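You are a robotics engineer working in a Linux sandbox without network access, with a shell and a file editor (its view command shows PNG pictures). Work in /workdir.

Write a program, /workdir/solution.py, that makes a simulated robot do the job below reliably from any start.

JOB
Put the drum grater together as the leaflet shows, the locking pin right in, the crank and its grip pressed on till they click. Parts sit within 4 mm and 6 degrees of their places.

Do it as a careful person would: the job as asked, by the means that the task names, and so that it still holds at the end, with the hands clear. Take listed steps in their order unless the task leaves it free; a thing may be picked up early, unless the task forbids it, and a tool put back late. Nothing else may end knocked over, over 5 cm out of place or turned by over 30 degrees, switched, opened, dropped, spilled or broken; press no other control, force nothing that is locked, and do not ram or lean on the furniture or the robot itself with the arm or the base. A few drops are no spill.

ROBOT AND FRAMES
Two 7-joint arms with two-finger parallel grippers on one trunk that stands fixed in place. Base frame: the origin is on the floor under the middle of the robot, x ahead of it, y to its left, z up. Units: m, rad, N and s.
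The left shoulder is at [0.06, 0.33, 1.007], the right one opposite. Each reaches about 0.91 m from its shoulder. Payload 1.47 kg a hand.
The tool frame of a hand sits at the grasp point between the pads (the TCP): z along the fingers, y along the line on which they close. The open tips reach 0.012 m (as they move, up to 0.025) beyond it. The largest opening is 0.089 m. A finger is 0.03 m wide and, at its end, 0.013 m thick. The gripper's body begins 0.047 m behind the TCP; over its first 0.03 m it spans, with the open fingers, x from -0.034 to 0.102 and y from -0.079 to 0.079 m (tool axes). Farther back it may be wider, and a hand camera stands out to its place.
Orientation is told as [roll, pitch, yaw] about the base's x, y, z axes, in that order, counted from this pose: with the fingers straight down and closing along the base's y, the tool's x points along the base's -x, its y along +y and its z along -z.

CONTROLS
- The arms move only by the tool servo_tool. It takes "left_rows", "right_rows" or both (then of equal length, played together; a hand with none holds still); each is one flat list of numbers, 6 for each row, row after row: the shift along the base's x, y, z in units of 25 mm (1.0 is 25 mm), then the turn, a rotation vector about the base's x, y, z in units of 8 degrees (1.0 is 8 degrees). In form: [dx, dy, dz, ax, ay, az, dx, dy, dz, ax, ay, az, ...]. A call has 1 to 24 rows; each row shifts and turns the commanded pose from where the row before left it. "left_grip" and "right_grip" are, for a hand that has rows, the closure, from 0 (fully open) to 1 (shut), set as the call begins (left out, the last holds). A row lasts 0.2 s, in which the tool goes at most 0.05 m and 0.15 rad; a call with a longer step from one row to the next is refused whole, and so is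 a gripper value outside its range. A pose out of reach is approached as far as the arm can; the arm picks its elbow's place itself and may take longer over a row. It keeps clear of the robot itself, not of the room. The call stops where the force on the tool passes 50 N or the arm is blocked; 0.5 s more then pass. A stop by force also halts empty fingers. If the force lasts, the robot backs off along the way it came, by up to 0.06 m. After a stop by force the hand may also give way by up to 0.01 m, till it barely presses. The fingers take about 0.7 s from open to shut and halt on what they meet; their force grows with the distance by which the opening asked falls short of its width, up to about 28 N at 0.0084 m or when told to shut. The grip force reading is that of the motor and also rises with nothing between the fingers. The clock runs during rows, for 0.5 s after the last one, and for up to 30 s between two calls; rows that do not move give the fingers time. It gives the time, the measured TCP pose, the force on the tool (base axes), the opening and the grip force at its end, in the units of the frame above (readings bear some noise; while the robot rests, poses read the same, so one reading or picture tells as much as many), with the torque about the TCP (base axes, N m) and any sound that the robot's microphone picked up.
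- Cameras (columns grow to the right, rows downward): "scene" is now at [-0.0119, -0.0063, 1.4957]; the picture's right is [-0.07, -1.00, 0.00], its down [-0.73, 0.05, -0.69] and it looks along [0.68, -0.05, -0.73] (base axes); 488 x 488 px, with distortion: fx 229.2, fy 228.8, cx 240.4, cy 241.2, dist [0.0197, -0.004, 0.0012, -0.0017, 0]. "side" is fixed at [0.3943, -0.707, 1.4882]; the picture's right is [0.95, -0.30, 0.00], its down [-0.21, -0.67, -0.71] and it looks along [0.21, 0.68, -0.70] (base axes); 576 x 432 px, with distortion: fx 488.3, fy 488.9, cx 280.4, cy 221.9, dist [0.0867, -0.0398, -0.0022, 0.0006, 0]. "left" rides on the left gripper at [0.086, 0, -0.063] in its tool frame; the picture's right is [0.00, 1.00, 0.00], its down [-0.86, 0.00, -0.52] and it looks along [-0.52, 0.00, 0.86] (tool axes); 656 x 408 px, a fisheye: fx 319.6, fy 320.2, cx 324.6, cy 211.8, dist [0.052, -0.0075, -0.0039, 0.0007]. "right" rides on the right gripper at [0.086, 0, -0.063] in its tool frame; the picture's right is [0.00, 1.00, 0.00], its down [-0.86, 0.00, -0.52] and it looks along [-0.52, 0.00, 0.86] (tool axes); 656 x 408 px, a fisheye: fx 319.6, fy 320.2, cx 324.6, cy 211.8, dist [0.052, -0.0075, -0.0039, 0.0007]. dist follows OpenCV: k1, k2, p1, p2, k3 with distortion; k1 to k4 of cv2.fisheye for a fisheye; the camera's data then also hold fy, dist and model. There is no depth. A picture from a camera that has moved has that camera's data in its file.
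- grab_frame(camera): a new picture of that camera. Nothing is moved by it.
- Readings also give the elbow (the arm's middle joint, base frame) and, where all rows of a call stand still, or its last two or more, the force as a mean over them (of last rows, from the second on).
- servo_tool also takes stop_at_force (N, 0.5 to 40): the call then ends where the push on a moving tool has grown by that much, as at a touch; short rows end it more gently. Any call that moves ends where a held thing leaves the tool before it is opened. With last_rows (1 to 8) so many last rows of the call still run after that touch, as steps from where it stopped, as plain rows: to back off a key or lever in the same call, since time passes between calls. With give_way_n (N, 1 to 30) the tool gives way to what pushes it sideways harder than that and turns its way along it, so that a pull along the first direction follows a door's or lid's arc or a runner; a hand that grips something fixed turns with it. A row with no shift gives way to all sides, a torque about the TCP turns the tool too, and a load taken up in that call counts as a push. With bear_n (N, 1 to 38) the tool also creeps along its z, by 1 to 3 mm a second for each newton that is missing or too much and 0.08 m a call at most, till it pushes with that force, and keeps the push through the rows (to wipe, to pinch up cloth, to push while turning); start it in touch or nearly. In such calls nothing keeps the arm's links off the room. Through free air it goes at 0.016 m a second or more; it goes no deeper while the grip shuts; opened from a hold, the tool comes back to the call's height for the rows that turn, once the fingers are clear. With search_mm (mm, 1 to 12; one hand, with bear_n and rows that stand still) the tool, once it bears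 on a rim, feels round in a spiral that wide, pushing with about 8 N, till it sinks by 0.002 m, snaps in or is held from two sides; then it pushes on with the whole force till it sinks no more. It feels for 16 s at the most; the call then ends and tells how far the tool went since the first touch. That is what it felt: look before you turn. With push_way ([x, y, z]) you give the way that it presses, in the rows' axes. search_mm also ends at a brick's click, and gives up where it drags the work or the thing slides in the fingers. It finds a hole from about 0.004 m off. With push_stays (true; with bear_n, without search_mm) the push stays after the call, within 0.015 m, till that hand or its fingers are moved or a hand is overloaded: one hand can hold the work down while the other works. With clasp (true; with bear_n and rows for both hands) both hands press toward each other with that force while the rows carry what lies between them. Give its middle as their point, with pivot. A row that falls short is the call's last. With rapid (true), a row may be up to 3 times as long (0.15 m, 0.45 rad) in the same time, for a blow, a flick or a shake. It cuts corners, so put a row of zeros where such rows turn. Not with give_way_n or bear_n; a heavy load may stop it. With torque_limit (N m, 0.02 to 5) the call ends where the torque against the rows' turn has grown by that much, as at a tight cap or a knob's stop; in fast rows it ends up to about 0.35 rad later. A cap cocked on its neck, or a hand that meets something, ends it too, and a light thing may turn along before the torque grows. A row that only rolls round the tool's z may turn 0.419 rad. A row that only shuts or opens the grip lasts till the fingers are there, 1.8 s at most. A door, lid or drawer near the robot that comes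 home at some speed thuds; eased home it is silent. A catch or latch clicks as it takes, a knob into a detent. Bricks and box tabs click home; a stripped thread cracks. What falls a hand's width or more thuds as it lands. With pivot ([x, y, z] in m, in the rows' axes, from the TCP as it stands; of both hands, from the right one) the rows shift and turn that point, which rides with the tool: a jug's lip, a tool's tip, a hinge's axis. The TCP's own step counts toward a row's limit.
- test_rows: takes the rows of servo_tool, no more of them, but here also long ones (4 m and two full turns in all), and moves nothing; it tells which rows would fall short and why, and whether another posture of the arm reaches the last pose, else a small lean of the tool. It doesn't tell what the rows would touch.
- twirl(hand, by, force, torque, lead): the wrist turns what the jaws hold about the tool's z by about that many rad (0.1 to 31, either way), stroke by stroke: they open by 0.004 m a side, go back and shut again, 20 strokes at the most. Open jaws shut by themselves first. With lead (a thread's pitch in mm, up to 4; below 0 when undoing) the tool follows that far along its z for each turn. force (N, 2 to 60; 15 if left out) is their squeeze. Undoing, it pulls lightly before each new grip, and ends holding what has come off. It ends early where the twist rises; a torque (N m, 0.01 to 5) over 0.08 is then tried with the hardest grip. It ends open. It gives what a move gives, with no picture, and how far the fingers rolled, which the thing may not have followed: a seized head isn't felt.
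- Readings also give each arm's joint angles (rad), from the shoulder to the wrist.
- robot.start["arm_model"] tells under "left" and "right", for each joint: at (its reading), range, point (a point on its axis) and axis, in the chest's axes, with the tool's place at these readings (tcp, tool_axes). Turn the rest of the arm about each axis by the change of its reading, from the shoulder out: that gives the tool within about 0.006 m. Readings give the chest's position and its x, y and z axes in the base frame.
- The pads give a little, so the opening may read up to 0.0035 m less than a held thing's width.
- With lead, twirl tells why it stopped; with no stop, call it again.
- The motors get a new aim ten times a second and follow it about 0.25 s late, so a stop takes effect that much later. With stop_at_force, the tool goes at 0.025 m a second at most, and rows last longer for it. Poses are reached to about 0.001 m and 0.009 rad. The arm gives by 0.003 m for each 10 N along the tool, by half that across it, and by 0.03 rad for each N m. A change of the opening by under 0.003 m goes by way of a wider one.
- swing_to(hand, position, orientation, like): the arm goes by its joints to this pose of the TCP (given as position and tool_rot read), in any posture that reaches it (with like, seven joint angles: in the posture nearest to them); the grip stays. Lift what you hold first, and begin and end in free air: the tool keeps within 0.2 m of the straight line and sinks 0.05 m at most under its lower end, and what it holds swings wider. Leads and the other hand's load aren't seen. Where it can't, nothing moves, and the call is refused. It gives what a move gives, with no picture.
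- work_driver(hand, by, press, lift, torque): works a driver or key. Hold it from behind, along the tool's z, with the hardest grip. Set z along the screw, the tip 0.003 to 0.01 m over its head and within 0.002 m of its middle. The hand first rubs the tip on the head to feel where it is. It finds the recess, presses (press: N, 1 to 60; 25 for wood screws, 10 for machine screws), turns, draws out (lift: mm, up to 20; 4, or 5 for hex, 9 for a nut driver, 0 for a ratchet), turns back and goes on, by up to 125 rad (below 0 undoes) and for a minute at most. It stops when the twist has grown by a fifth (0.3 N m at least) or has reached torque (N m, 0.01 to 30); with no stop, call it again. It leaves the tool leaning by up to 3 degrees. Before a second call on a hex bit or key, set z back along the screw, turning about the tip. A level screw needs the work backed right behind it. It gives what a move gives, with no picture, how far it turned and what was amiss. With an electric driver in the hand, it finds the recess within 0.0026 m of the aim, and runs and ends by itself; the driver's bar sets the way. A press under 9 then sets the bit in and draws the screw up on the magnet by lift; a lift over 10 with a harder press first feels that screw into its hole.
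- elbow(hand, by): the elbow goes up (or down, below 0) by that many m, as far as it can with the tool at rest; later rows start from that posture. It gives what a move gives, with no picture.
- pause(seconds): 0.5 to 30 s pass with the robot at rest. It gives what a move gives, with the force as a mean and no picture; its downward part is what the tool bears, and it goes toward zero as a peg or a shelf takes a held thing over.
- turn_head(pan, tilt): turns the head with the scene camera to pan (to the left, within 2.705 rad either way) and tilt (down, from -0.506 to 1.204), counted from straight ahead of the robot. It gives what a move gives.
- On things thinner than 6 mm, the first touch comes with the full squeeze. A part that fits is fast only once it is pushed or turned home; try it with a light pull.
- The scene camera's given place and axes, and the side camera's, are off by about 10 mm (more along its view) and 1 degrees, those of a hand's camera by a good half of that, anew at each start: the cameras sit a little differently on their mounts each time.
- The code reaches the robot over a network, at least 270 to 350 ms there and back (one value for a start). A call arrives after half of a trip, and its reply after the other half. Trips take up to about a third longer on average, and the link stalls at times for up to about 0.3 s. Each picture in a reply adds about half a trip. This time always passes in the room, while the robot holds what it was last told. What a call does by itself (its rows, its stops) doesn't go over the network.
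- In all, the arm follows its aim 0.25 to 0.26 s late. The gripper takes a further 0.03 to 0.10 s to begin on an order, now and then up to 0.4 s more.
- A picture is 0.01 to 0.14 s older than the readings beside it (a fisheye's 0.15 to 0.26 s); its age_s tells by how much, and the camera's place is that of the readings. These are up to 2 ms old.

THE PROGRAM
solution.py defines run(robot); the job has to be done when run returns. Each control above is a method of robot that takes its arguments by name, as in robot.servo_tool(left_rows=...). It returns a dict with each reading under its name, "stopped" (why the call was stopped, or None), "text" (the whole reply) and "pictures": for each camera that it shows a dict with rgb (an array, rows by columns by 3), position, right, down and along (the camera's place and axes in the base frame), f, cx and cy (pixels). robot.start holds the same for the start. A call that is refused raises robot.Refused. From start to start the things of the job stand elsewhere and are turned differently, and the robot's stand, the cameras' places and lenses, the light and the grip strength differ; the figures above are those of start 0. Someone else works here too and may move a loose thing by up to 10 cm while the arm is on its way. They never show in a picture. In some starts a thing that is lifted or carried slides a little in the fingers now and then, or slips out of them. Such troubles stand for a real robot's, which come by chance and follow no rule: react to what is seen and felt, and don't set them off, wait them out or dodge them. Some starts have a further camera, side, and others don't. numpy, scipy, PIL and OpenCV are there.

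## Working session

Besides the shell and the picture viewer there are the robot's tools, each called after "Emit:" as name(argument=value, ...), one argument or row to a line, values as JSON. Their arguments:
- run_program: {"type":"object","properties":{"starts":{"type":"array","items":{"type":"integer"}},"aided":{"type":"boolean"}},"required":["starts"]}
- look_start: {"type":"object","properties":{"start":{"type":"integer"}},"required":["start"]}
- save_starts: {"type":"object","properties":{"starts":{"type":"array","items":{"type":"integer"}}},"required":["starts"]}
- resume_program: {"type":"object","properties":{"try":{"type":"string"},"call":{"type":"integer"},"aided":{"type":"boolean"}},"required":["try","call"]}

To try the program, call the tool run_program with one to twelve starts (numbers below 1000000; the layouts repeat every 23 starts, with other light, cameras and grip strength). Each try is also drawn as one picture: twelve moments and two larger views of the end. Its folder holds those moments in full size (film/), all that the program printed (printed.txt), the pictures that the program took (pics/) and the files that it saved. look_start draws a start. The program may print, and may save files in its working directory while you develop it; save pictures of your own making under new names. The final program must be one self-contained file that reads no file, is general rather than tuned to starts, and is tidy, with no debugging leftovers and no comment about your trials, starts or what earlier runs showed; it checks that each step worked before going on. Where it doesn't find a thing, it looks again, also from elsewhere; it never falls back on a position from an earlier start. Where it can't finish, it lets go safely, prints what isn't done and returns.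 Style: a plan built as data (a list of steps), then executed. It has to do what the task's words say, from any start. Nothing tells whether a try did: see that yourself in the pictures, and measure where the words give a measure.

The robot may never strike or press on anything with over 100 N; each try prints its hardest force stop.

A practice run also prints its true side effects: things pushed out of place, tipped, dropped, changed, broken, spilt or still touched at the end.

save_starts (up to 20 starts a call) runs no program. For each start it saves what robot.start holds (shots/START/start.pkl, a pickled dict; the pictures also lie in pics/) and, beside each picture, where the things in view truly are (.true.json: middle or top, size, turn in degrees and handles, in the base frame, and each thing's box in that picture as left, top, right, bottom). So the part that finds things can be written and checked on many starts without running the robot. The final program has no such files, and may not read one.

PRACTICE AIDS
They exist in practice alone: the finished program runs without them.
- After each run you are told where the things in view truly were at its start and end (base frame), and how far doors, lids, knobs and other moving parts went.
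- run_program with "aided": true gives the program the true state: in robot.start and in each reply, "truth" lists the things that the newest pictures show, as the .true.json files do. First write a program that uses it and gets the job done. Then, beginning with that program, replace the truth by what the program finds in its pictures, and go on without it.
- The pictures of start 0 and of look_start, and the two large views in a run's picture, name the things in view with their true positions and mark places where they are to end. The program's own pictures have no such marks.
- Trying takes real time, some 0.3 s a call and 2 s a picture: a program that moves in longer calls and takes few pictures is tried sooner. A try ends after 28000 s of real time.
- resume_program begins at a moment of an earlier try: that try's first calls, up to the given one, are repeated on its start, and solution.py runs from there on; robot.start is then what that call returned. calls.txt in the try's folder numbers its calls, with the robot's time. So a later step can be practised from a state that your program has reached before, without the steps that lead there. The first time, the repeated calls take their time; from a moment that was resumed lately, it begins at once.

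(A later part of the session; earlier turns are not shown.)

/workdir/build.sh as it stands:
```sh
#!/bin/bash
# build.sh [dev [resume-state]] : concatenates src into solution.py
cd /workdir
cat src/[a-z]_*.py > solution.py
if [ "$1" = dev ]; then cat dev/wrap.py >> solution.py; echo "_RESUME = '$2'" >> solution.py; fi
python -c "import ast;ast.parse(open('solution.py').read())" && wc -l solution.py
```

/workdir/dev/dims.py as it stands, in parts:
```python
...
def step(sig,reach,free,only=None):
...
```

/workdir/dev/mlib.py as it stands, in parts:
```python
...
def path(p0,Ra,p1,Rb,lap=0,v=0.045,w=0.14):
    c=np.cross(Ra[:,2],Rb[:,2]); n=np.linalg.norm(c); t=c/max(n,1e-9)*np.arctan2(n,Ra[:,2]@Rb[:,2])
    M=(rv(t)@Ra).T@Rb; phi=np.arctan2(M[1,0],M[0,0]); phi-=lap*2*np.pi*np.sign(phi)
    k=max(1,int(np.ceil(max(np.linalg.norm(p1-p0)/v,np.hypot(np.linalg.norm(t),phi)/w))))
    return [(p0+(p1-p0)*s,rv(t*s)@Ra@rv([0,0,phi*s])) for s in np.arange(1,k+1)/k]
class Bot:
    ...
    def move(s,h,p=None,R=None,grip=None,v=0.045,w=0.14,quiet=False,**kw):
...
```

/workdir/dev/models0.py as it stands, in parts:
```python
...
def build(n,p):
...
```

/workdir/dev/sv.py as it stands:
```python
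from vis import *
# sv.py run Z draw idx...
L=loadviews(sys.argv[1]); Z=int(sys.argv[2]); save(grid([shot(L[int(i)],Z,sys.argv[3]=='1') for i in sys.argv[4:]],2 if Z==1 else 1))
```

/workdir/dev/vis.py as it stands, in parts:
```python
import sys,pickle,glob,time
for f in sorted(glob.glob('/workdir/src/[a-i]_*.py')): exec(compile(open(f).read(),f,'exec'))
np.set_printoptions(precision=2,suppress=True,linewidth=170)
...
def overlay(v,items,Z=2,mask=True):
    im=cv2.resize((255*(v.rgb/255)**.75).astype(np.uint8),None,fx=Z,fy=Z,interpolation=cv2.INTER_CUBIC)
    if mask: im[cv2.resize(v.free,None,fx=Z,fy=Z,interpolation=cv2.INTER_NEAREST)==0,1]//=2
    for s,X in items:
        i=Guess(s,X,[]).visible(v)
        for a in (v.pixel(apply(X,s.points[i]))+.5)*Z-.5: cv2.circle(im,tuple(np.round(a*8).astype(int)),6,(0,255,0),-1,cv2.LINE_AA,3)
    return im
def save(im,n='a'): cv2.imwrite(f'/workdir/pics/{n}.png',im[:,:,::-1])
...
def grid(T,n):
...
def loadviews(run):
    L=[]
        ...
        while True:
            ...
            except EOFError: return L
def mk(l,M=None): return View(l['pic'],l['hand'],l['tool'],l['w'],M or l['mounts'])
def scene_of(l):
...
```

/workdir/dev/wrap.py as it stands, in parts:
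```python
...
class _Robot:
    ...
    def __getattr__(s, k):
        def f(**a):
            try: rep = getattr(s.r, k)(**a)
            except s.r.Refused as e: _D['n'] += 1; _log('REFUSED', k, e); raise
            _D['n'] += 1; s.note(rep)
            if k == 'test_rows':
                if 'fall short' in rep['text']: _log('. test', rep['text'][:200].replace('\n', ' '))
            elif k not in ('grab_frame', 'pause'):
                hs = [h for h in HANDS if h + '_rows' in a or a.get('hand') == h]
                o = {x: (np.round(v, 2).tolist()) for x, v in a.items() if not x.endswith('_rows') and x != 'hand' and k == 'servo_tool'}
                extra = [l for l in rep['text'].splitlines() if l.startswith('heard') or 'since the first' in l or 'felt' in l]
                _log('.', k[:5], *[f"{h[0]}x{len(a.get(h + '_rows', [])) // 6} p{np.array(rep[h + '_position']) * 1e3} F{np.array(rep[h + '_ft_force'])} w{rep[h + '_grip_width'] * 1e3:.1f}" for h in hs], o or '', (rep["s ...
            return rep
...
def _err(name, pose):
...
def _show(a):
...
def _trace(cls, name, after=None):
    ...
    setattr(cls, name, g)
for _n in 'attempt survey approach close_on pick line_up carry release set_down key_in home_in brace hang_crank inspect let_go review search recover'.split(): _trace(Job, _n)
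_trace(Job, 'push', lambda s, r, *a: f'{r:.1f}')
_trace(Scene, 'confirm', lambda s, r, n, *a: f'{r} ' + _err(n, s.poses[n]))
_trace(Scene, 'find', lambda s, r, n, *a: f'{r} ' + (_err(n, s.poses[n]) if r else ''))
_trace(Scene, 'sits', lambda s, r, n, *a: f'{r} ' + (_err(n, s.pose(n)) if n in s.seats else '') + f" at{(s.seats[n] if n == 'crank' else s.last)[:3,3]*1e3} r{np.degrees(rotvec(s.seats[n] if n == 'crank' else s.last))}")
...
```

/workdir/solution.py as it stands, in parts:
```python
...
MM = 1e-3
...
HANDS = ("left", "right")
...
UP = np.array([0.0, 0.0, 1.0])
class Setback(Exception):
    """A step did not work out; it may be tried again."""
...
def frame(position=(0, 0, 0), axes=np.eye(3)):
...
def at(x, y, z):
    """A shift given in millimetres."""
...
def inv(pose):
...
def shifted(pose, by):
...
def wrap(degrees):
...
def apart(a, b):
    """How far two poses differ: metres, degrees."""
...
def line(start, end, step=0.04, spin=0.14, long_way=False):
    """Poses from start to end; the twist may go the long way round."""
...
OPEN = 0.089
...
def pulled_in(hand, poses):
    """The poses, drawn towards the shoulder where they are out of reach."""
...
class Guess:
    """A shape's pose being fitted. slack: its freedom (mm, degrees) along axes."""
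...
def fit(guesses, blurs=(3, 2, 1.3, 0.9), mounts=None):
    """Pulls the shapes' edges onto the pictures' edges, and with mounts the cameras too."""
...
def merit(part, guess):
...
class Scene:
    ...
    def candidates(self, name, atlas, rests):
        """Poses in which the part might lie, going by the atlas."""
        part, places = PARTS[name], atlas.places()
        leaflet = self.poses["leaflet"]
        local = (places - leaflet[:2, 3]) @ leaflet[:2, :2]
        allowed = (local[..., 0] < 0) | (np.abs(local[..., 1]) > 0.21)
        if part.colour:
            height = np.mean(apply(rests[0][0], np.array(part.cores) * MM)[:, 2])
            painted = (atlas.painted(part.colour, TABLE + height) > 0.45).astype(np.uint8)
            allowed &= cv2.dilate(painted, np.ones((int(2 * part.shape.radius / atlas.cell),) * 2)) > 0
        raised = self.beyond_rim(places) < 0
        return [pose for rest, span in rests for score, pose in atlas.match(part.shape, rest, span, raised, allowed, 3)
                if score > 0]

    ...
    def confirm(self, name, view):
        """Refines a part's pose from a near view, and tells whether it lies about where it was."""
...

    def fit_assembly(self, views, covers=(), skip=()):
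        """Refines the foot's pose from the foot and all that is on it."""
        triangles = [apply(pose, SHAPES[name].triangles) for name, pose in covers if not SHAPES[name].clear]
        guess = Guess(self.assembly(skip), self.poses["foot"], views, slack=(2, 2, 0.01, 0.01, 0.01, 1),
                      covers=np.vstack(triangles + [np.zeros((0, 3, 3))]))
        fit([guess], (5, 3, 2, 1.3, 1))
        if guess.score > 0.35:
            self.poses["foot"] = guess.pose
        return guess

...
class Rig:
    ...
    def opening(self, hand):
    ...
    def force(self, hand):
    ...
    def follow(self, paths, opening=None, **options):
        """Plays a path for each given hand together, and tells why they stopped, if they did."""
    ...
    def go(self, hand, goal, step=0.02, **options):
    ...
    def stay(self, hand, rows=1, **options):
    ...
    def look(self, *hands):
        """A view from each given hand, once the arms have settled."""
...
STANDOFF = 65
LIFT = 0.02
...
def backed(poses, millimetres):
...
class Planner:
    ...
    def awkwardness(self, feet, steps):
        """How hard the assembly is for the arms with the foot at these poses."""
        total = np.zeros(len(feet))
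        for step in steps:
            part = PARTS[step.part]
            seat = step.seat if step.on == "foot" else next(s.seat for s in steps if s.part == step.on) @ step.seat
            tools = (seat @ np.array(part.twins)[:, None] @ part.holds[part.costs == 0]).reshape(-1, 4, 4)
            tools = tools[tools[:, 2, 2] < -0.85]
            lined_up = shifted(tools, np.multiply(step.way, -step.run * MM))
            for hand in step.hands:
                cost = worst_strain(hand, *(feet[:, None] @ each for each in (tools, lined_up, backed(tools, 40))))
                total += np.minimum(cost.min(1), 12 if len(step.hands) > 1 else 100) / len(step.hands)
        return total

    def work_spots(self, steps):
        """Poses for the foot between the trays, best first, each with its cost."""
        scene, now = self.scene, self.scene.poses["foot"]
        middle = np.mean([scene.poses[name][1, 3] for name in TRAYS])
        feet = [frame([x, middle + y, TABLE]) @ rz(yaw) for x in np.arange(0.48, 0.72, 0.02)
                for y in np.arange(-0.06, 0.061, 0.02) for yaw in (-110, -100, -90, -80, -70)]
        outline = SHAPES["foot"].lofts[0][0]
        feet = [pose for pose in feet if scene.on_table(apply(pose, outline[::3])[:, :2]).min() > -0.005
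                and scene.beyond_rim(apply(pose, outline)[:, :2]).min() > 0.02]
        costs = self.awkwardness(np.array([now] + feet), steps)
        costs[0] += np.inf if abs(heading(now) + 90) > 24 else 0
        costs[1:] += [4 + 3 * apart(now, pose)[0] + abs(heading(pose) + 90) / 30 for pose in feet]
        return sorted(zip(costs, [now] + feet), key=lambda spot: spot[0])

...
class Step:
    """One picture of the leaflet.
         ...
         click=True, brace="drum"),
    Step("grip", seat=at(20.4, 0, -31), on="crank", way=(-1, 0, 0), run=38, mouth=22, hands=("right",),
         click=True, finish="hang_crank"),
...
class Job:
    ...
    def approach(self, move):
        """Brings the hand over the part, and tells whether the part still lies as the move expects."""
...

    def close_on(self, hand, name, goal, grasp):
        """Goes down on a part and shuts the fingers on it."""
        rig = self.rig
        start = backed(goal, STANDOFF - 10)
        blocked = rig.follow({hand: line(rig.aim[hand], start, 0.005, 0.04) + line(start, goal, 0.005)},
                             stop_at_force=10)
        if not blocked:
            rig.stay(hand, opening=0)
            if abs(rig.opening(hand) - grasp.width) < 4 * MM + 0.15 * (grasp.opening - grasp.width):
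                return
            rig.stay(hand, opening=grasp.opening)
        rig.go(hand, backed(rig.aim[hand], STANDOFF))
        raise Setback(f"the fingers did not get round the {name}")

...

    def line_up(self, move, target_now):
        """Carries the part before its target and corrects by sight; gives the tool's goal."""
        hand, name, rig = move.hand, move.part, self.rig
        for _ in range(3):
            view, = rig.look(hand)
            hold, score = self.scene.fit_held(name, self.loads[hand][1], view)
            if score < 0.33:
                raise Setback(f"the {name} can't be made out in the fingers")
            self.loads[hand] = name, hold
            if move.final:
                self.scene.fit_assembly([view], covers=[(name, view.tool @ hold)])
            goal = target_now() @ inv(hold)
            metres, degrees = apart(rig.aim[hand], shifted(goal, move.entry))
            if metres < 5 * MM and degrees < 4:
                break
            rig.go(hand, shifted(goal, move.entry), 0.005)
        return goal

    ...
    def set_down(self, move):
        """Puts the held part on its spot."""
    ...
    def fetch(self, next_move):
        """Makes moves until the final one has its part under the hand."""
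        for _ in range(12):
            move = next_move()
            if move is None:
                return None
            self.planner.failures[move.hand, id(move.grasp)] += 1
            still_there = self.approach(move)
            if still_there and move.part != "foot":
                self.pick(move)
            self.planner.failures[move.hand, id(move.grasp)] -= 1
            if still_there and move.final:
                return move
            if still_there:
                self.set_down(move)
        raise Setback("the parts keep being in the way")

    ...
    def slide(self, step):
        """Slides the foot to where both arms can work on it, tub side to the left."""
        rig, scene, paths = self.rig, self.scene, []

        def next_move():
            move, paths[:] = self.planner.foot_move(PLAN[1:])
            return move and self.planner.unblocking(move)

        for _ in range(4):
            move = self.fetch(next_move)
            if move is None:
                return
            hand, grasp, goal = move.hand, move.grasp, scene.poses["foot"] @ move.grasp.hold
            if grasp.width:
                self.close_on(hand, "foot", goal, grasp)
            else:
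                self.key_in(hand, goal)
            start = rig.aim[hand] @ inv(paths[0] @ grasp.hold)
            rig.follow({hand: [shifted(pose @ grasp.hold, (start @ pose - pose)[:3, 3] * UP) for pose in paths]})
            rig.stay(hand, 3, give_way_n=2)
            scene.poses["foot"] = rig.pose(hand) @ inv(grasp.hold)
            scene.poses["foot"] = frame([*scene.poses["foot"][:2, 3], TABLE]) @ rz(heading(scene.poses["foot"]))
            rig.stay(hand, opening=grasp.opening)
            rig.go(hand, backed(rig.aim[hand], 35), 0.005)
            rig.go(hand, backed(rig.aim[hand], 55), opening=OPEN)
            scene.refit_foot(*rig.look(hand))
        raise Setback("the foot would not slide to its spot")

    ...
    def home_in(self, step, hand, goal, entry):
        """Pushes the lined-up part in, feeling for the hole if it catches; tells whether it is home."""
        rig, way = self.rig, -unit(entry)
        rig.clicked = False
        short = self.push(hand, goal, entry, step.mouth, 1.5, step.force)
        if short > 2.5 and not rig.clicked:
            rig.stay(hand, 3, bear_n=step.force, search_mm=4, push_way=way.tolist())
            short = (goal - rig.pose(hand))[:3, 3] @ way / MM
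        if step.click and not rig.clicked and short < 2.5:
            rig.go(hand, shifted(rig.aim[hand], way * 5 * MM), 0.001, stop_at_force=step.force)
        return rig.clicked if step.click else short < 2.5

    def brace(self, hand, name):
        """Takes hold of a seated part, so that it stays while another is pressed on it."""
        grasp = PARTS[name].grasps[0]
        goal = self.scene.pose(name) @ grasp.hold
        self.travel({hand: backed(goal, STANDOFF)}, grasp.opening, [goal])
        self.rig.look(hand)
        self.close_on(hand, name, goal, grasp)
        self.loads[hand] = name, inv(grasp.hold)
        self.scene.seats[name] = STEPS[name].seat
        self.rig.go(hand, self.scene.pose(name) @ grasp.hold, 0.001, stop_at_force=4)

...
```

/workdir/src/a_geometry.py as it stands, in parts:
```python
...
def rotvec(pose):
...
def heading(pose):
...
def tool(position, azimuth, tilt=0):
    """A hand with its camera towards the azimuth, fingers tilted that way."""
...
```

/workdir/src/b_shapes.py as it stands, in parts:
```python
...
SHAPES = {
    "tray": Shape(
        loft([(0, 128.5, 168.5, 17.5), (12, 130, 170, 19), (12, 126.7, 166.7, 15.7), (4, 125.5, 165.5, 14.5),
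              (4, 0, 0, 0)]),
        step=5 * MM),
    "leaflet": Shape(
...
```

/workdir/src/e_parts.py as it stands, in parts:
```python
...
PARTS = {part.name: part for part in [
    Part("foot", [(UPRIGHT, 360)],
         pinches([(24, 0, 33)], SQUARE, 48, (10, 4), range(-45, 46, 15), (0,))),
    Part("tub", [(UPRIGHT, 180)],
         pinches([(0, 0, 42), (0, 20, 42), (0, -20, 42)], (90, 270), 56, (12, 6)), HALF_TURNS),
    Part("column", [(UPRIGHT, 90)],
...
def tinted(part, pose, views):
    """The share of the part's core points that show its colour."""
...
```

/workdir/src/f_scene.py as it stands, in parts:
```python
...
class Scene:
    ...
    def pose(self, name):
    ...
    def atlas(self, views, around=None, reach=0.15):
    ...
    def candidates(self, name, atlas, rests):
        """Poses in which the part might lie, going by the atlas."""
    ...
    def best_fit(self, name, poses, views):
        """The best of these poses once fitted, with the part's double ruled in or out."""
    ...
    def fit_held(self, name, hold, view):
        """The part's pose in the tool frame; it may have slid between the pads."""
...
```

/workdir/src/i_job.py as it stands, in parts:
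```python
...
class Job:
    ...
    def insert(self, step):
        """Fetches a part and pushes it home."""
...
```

```bash
cd /workdir; dev/L 022_start4 | awk '/attempt housing/{f=1} /SETBACK/{if(f)exit} f' | sed -n '14,45p'; python - <<'EOF'
import sys; sys.path.insert(0,'dev')
from vis import *
L=loadviews('022_start11')
for l in L[8:21]:
    t=[t for t in l['truth'] if t['name']=='catch tub']; print(l['n'],l['tag'],t and (t[0]['centre'],t[0]['yaw']))
EOF
grep -n "test right\|test left" runs/022_start4/log.txt | cut -c1-260 | head; ls runs/022_start4
```

```text
 68 147s fit_held housing -> score0.57 d[ 1. 1.4 -3.4] r[-1.2 -0.2 0.3] err[1.2 0.4 3.2] yaw-0.7 tilt1 
 68 147s fit_assembly -> score0.49 seen317 err[1.4 0.6 0.8] yaw-0.1 tilt0 
 68 147s home_in housing right 
 69 152s . servo rx17 p[ 632. -156.4 941.6] F[-2. -0.3 5.4] w43.9 sf10 
 69 152s push right 32 1.50 10 -> 3.4
 70 169s . servo rx3 p[ 632.5 -155.4 941.4] F[-1.5 -2.2 7.8] w43.9 {'bear_n': 10, 'search_mm': 4, 'push_way': [-0.0, 0.0, -1.0]} the right tool went since the first touch: [0.0003, 0.0009, -0.0001]
 71 172s . servo rx9 p[ 629.5 -154.9 981.2] F[-0.1 0.5 -1. ] w43.9 
 71 172s line_up 
 73 174s fit_held housing -> score0.57 d[-0.1 -0.4 -0.1] r[ 0.1 -0.2 -0.3] err[0.7 0.5 3.6] yaw0.0 tilt1 
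 73 174s fit_assembly -> score0.50 seen356 err[1.5 0.4 0.8] yaw0.3 tilt0 
 74 176s . servo rx2 p[ 633.3 -155.6 985.8] F[ 0.2 0.2 -2. ] w43.9 
 76 178s fit_held housing -> score0.58 d[ 0.5 0.3 -0.4] r[-0.2 -0.1 0.1] err[1. 0.3 3.6] yaw-0.1 tilt1 
 76 178s fit_assembly -> score0.50 seen330 err[ 0.6 -0.1 0.8] yaw-0.2 tilt0 
 76 178s home_in housing right 
 77 183s . servo rx17 p[ 631.5 -156.1 941.6] F[0.3 0.6 4.5] w43.9 sf10 
 77 183s push right 32 1.50 10 -> 4.1
 78 200s . servo rx3 p[ 631.4 -155.8 941.5] F[-0.3 -1.8 7.1] w43.9 {'bear_n': 10, 'search_mm': 4, 'push_way': [-0.0, 0.0, -1.0]} the right tool went since the first touch: [0.0, 0.0004, -0.0001]
 79 203s . servo rx9 p[ 629.7 -156.5 979.4] F[-0.7 0.3 -0.4] w43.9 
 79 203s line_up 
 81 204s fit_held housing -> score0.56 d[-0.3 -0. -0. ] r[-0. 0. -0.2] err[0.8 1. 3.6] yaw-0.5 tilt1 
 81 204s fit_assembly -> score0.48 seen359 err[1.6 0. 0.8] yaw0.3 tilt0 
 82 207s . servo rx2 p[ 632.1 -155.9 986. ] F[-0.5 0.2 -1.2] w43.9 
 84 208s fit_held housing -> score0.55 d[-0.3 0.2 0.3] r[-0.1 0. -0.1] err[1.5 0.3 3. ] yaw-0.4 tilt1 
 84 208s fit_assembly -> score0.45 seen350 err[1.3 0.6 0.8] yaw0.5 tilt0 
 84 208s home_in housing right 
 85 214s . servo rx17 p[ 632.5 -154.8 941.3] F[-1.7 -0.8 6. ] w43.9 sf10 
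 85 214s push right 32 1.50 10 -> 3.3
 86 231s . servo rx3 p[ 632.8 -153.9 941.2] F[ 0.2 -0.8 6.7] w43.9 {'bear_n': 10, 'search_mm': 4, 'push_way': [-0.0, 0.0, -1.0]} the right tool went since the first touch: [0.0003, 0.0009, -0.0001]
 87 234s . servo rx9 p[ 630.2 -155.5 982. ] F[ 0. -0.2 -1. ] w43.9 
 87 234s let_go
 87 234s carry 
 89 239s . servo rx18 p[491. 21.9 878.7] F[-0.4 -0.3 -0.6] w43.9 
23 survey  ([0.677, 0.314, 0.769], -35.0)
24 survey  ([0.677, 0.314, 0.769], -35.0)
28 approach tub ([0.677, 0.314, 0.769], -35.0)
38 survey  ([0.659, 0.238, 0.769], -35.0)
39 survey  ([0.659, 0.238, 0.769], -35.0)
44 survey  ([0.659, 0.238, 0.769], -35.0)
45 survey  ([0.659, 0.238, 0.769], -35.0)
50 survey  ([0.659, 0.238, 0.769], -35.0)
51 survey  ([0.659, 0.238, 0.769], -35.0)
56 survey  ([0.659, 0.238, 0.769], -35.0)
57 survey  ([0.659, 0.238, 0.769], -35.0)
62 approach tub ([0.659, 0.238, 0.769], -35.0)
69 line_up tub ([0.488, 0.034, 0.82], -80.0)
calls.txt
film
film.png
log.txt
pics
printed.txt
solution.py
state_0_foot.pkl
state_132_pin.pkl
state_149_drum.pkl
state_173_crank.pkl
state_25_tub.pkl
state_41_column.pkl
state_57_housing.pkl
views.pkl
```

View /workdir/runs/022_start4/film.png

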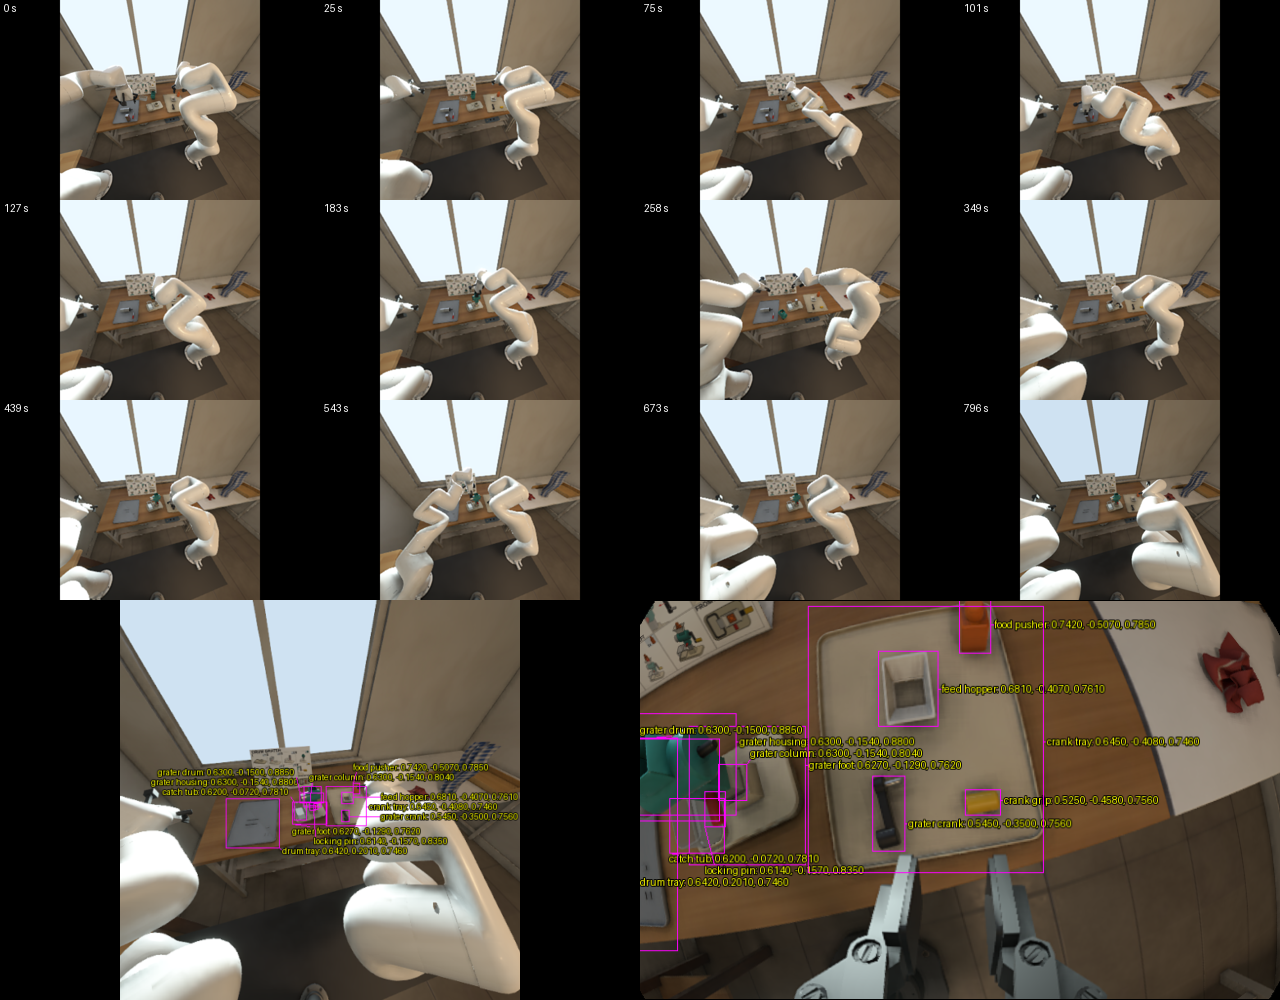

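```bash
cd /workdir/dev; export OPENBLAS_NUM_THREADS=1; cat > t16.py <<'EOF'
from vis import *
L=loadviews('022_start4'); i=[k for k,l in enumerate(L) if l['tag']=='line_up housing'][0]; l=L[i]; v=mk(l); S=scene_of(l); n,h=l['loads']['right']
hold,sc=S.fit_held(n,h,v)
a=overlay(v,[(SHAPES[n],v.tool@h)],1,False); b=overlay(v,[(SHAPES[n],v.tool@hold)],1,False)
print({k:(m[:3,3]*1e3,np.degrees(rotvec(m))) for k,m in l['mounts'].items()})
L=loadviews('022_start18'); idx=[k for k,l in enumerate(L) if l['tag'].startswith('survey')]; print([(k,L[k]['n']) for k in idx])
ls=[L[k] for k in idx[8:16]]; V=[mk(l) for l in ls]; S=scene_of(ls[-1]); A=S.atlas(V); P=PARTS['crank']
print([t for t in ls[-1]['truth'] if 'crank' in t['name']])
for p in S.candidates('crank',A,P.rests):
    g=S.best_fit('crank',[p],V); print(g.centre,heading(g.pose),g.pose[2,:3],round(g.score,2),tinted(P,g.pose,g.views))
save(grid([a,b,overlay(V[-1],[],1,False),overlay(V[1],[],1,False)],2))
EOF
python t16.py
```

```text
{'left': (array([-1.88, -2.44, -5.25]), array([-0.32, -0.98,  0.01])), 'right': (array([  2.78,  -2.04, -10.19]), array([ 0.04, -0.44, -0.04]))}
[(2, 5), (3, 6), (4, 11), (5, 12), (6, 17), (7, 18), (8, 23), (9, 24), (31, 167), (32, 168), (33, 173), (34, 174), (35, 179), (36, 180), (37, 185), (38, 186), (39, 191), (40, 192), (41, 197), (42, 198), (43, 203), (44, 204), (45, 209), (46, 210), (52, 256), (53, 257), (54, 262), (55, 263), (56, 268), (57, 269), (58, 274), (59, 275), (60, 280), (61, 281), (62, 286), (63, 287), (64, 292), (65, 293), (66, 298), (67, 299)]
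[{'name': 'grater crank', 'centre': [0.498, -0.3, 0.756], 'size': [0.085, 0.023, 0.046], 'yaw': 179.0, 'tilt': 90, 'foot_top_z': [0.744, 0.767]}, {'name': 'crank grip', 'centre': [0.48, -0.424, 0.756], 'size': [0.023, 0.023, 0.038], 'yaw': 89.0, 'tilt': 90, 'foot_top_z': [0.744, 0.767]}, {'name': 'crank tray', 'centre': [0.595, -0.364, 0.746], 'size': [0.26, 0.34, 0.012], 'yaw': -90.0, 'tilt': 0, 'foot_top_z': [0.74, 0.752]}]
[0.5  0.02 0.75] -93.37821430161897 [-0.  1.  0.] 0.37 0.9090909090909091
[0.43 0.32 0.76] 3.4298964691089786 [0. 1. 0.] 0.3 0.5
[ 0.43 -0.34  0.76] -7.378148560790732 [-0.  1. -0.] 0.31 0.5
[ 0.54 -0.03  0.75] 0.3927278285739163 [-0. -1. -0.] 0.4 1.0
[0.45 0.13 0.76] 6.670929221851501 [-0. -1.  0.] 0.35 0.3333333333333333
[ 0.43 -0.28  0.76] -0.44341656122871287 [ 0. -1. -0.] 0.37 0.125
```

View /workdir/pics/a.png

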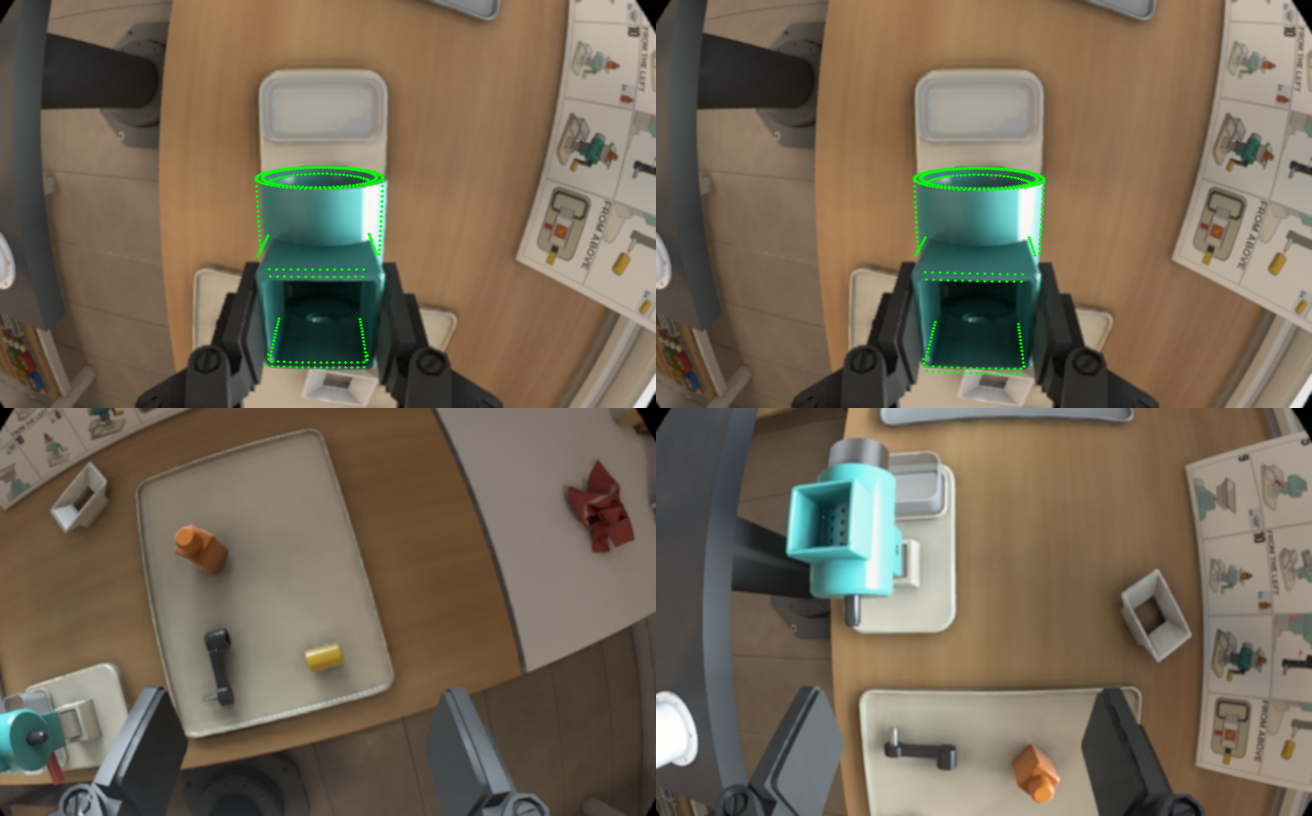

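```bash
cd /workdir; cat > dev/ed.py <<'EOF'
def sub(f,a,b):
    import glob
    f=glob.glob('/workdir/src/'+f+'_*.py')[0] if len(f)==1 else '/workdir/'+f
    s=open(f).read(); assert s.count(a)==1,(f,a,s.count(a)); open(f,'w').write(s.replace(a,b))
def between(f,a,b,new):
    import glob
    f=glob.glob('/workdir/src/'+f+'_*.py')[0] if len(f)==1 else '/workdir/'+f
    s=open(f).read(); assert s.count(a)==1,(f,a,s.count(a)); i=s.index(a); j=s.index(b,i+1) if b else len(s); open(f,'w').write(s[:i]+new+s[j:])
EOF
cd dev; python - <<'EOF'
from ed import *
sub('h','lined_up, backed(tools, 40))','lined_up, backed(tools, STANDOFF))')
sub('h','costs[1:] += [4 + 3','costs[1:] += [1.5 + 3')
sub('f','allowed, 3)','allowed, 6)')
between('i','    def close_on(','    def line_up(','''    def reach_down(self, hand, goal):
        """Brings the open fingers round a part, and tells whether they got there."""
        rig, start = self.rig, pulled_in(hand, backed(goal, STANDOFF - 10))
        rig.follow({hand: line(rig.aim[hand], start, 0.005, 0.04) + line(start, goal, 0.005)}, stop_at_force=7)
        return apart(rig.pose(hand), goal)[0] < 3.5 * MM

    def shut(self, hand, grasp):
        """Shuts the fingers, and tells whether the part is between them; if not, they open again."""
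        self.rig.stay(hand, opening=0)
        if abs(self.rig.opening(hand) - grasp.width) < 4 * MM + 0.15 * (grasp.opening - grasp.width):
            return True
        self.rig.stay(hand, opening=grasp.opening)
        return False

    def take(self, move):
        """Takes hold of a part. If it is not where it was seen, the hand backs off and finds it again."""
        rig, scene, hand, name = self.rig, self.scene, move.hand, move.part
        goal = scene.poses[name] @ move.grasp.pick
        if self.reach_down(hand, goal):
            if scene.still_there(name, *rig.look(hand)) and self.shut(hand, move.grasp):
                missed = (inv(rig.pose(hand)) @ goal)[:3, 3] * [1, 0, 1]
                self.loads[hand] = name, frame(missed) @ inv(move.grasp.hold)
                return True
        rig.go(hand, pulled_in(hand, backed(goal, STANDOFF)), 0.01)
        rig.go(hand, pulled_in(hand, shifted(rig.aim[hand], UP * 0.06)), opening=OPEN)
        if scene.confirm(name, *rig.look(hand)):
            self.planner.failures[hand, id(move.grasp)] += 1
        return False

''')
between('i','            self.planner.failures[move.hand, id(move.grasp)] += 1\n            still','        raise Setback("the parts keep','''            if not self.approach(move):
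                continue
            if move.part == "foot":
                return move
            if self.take(move):
                self.rig.go(move.hand, shifted(self.rig.aim[move.hand], UP * LIFT), 0.007)
                if move.final:
                    return move
                self.set_down(move)
''')
sub('i','''                self.close_on(hand, "foot", goal, grasp)
''','''                if not (self.reach_down(hand, goal) and self.shut(hand, grasp)):
                    raise Setback("the fingers did not get round the foot's socket")
''')
sub('i','''        self.close_on(hand, name, goal, grasp)
''','''        if not (self.reach_down(hand, goal) and self.shut(hand, grasp)):
            raise Setback(f"the fingers did not get round the {name}")
''')
between('i','        if short > 2.5 and not rig.clicked:','    def brace(','''        slack = min(6, step.mouth / 2)
        if short > slack and not rig.clicked:
            rig.stay(hand, 3, bear_n=step.force, search_mm=4, push_way=way.tolist())
            short = (goal - rig.pose(hand))[:3, 3] @ way / MM
        for _ in range(5):
            if step.click and not rig.clicked and short < slack and -rig.force(hand) @ way < step.force:
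                rig.go(hand, shifted(rig.aim[hand], way * 3 * MM), 0.001, stop_at_force=step.force)
        return rig.clicked if step.click else short < slack

''')
sub('f','''    def fit_assembly(''','''    def still_there(self, name, view):
        guess = Guess(SHAPES[name], self.poses[name], [view], slack=(1.5, 1.5, 0.01, 0.01, 0.01, 1.5))
        fit([guess], (6, 4, 3, 2, 1.3, 1))
        self.last = guess
        return merit(PARTS[name], guess) > 0.3 and apart(guess.pose, self.poses[name])[0] < 4 * MM

    def fit_assembly(''')
sub('i','''Step("grip", seat=at(20.4, 0, -31), on="crank", way=(-1, 0, 0), run=38, mouth=22, hands''','''Step("grip", seat=at(20.4, 0, -31), on="crank", way=(-1, 0, 0), run=38, mouth=22, force=7, hands''')
sub('dev/wrap.py',"close_on pick","reach_down take")
sub('dev/wrap.py',"_trace(Scene, 'find'","_trace(Scene, 'still_there', lambda s, r, n, *a: f'{r} ' + _show(s.last) + ' ' + _err(n, s.last.pose))\n_trace(Scene, 'find'")
sub('dev/wrap.py',"hs = [h for h in HANDS if h + '_rows' in a or a.get('hand') == h]","hs = [h for h in HANDS if h + '_rows' in a or a.get('hand') == h or (_D['job'] and h in _D['job'].loads)]")
sub('dev/wrap.py',"o or '', (rep","*[f\"T{np.array(rep[h + '_ft_torque']) * 100}\" for h in hs if 'crank' in _D['tag'] or 'grip' in _D['tag']], o or '', (rep")
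EOF
cd ..; ./build.sh dev
```

```text
1844 solution.py
```

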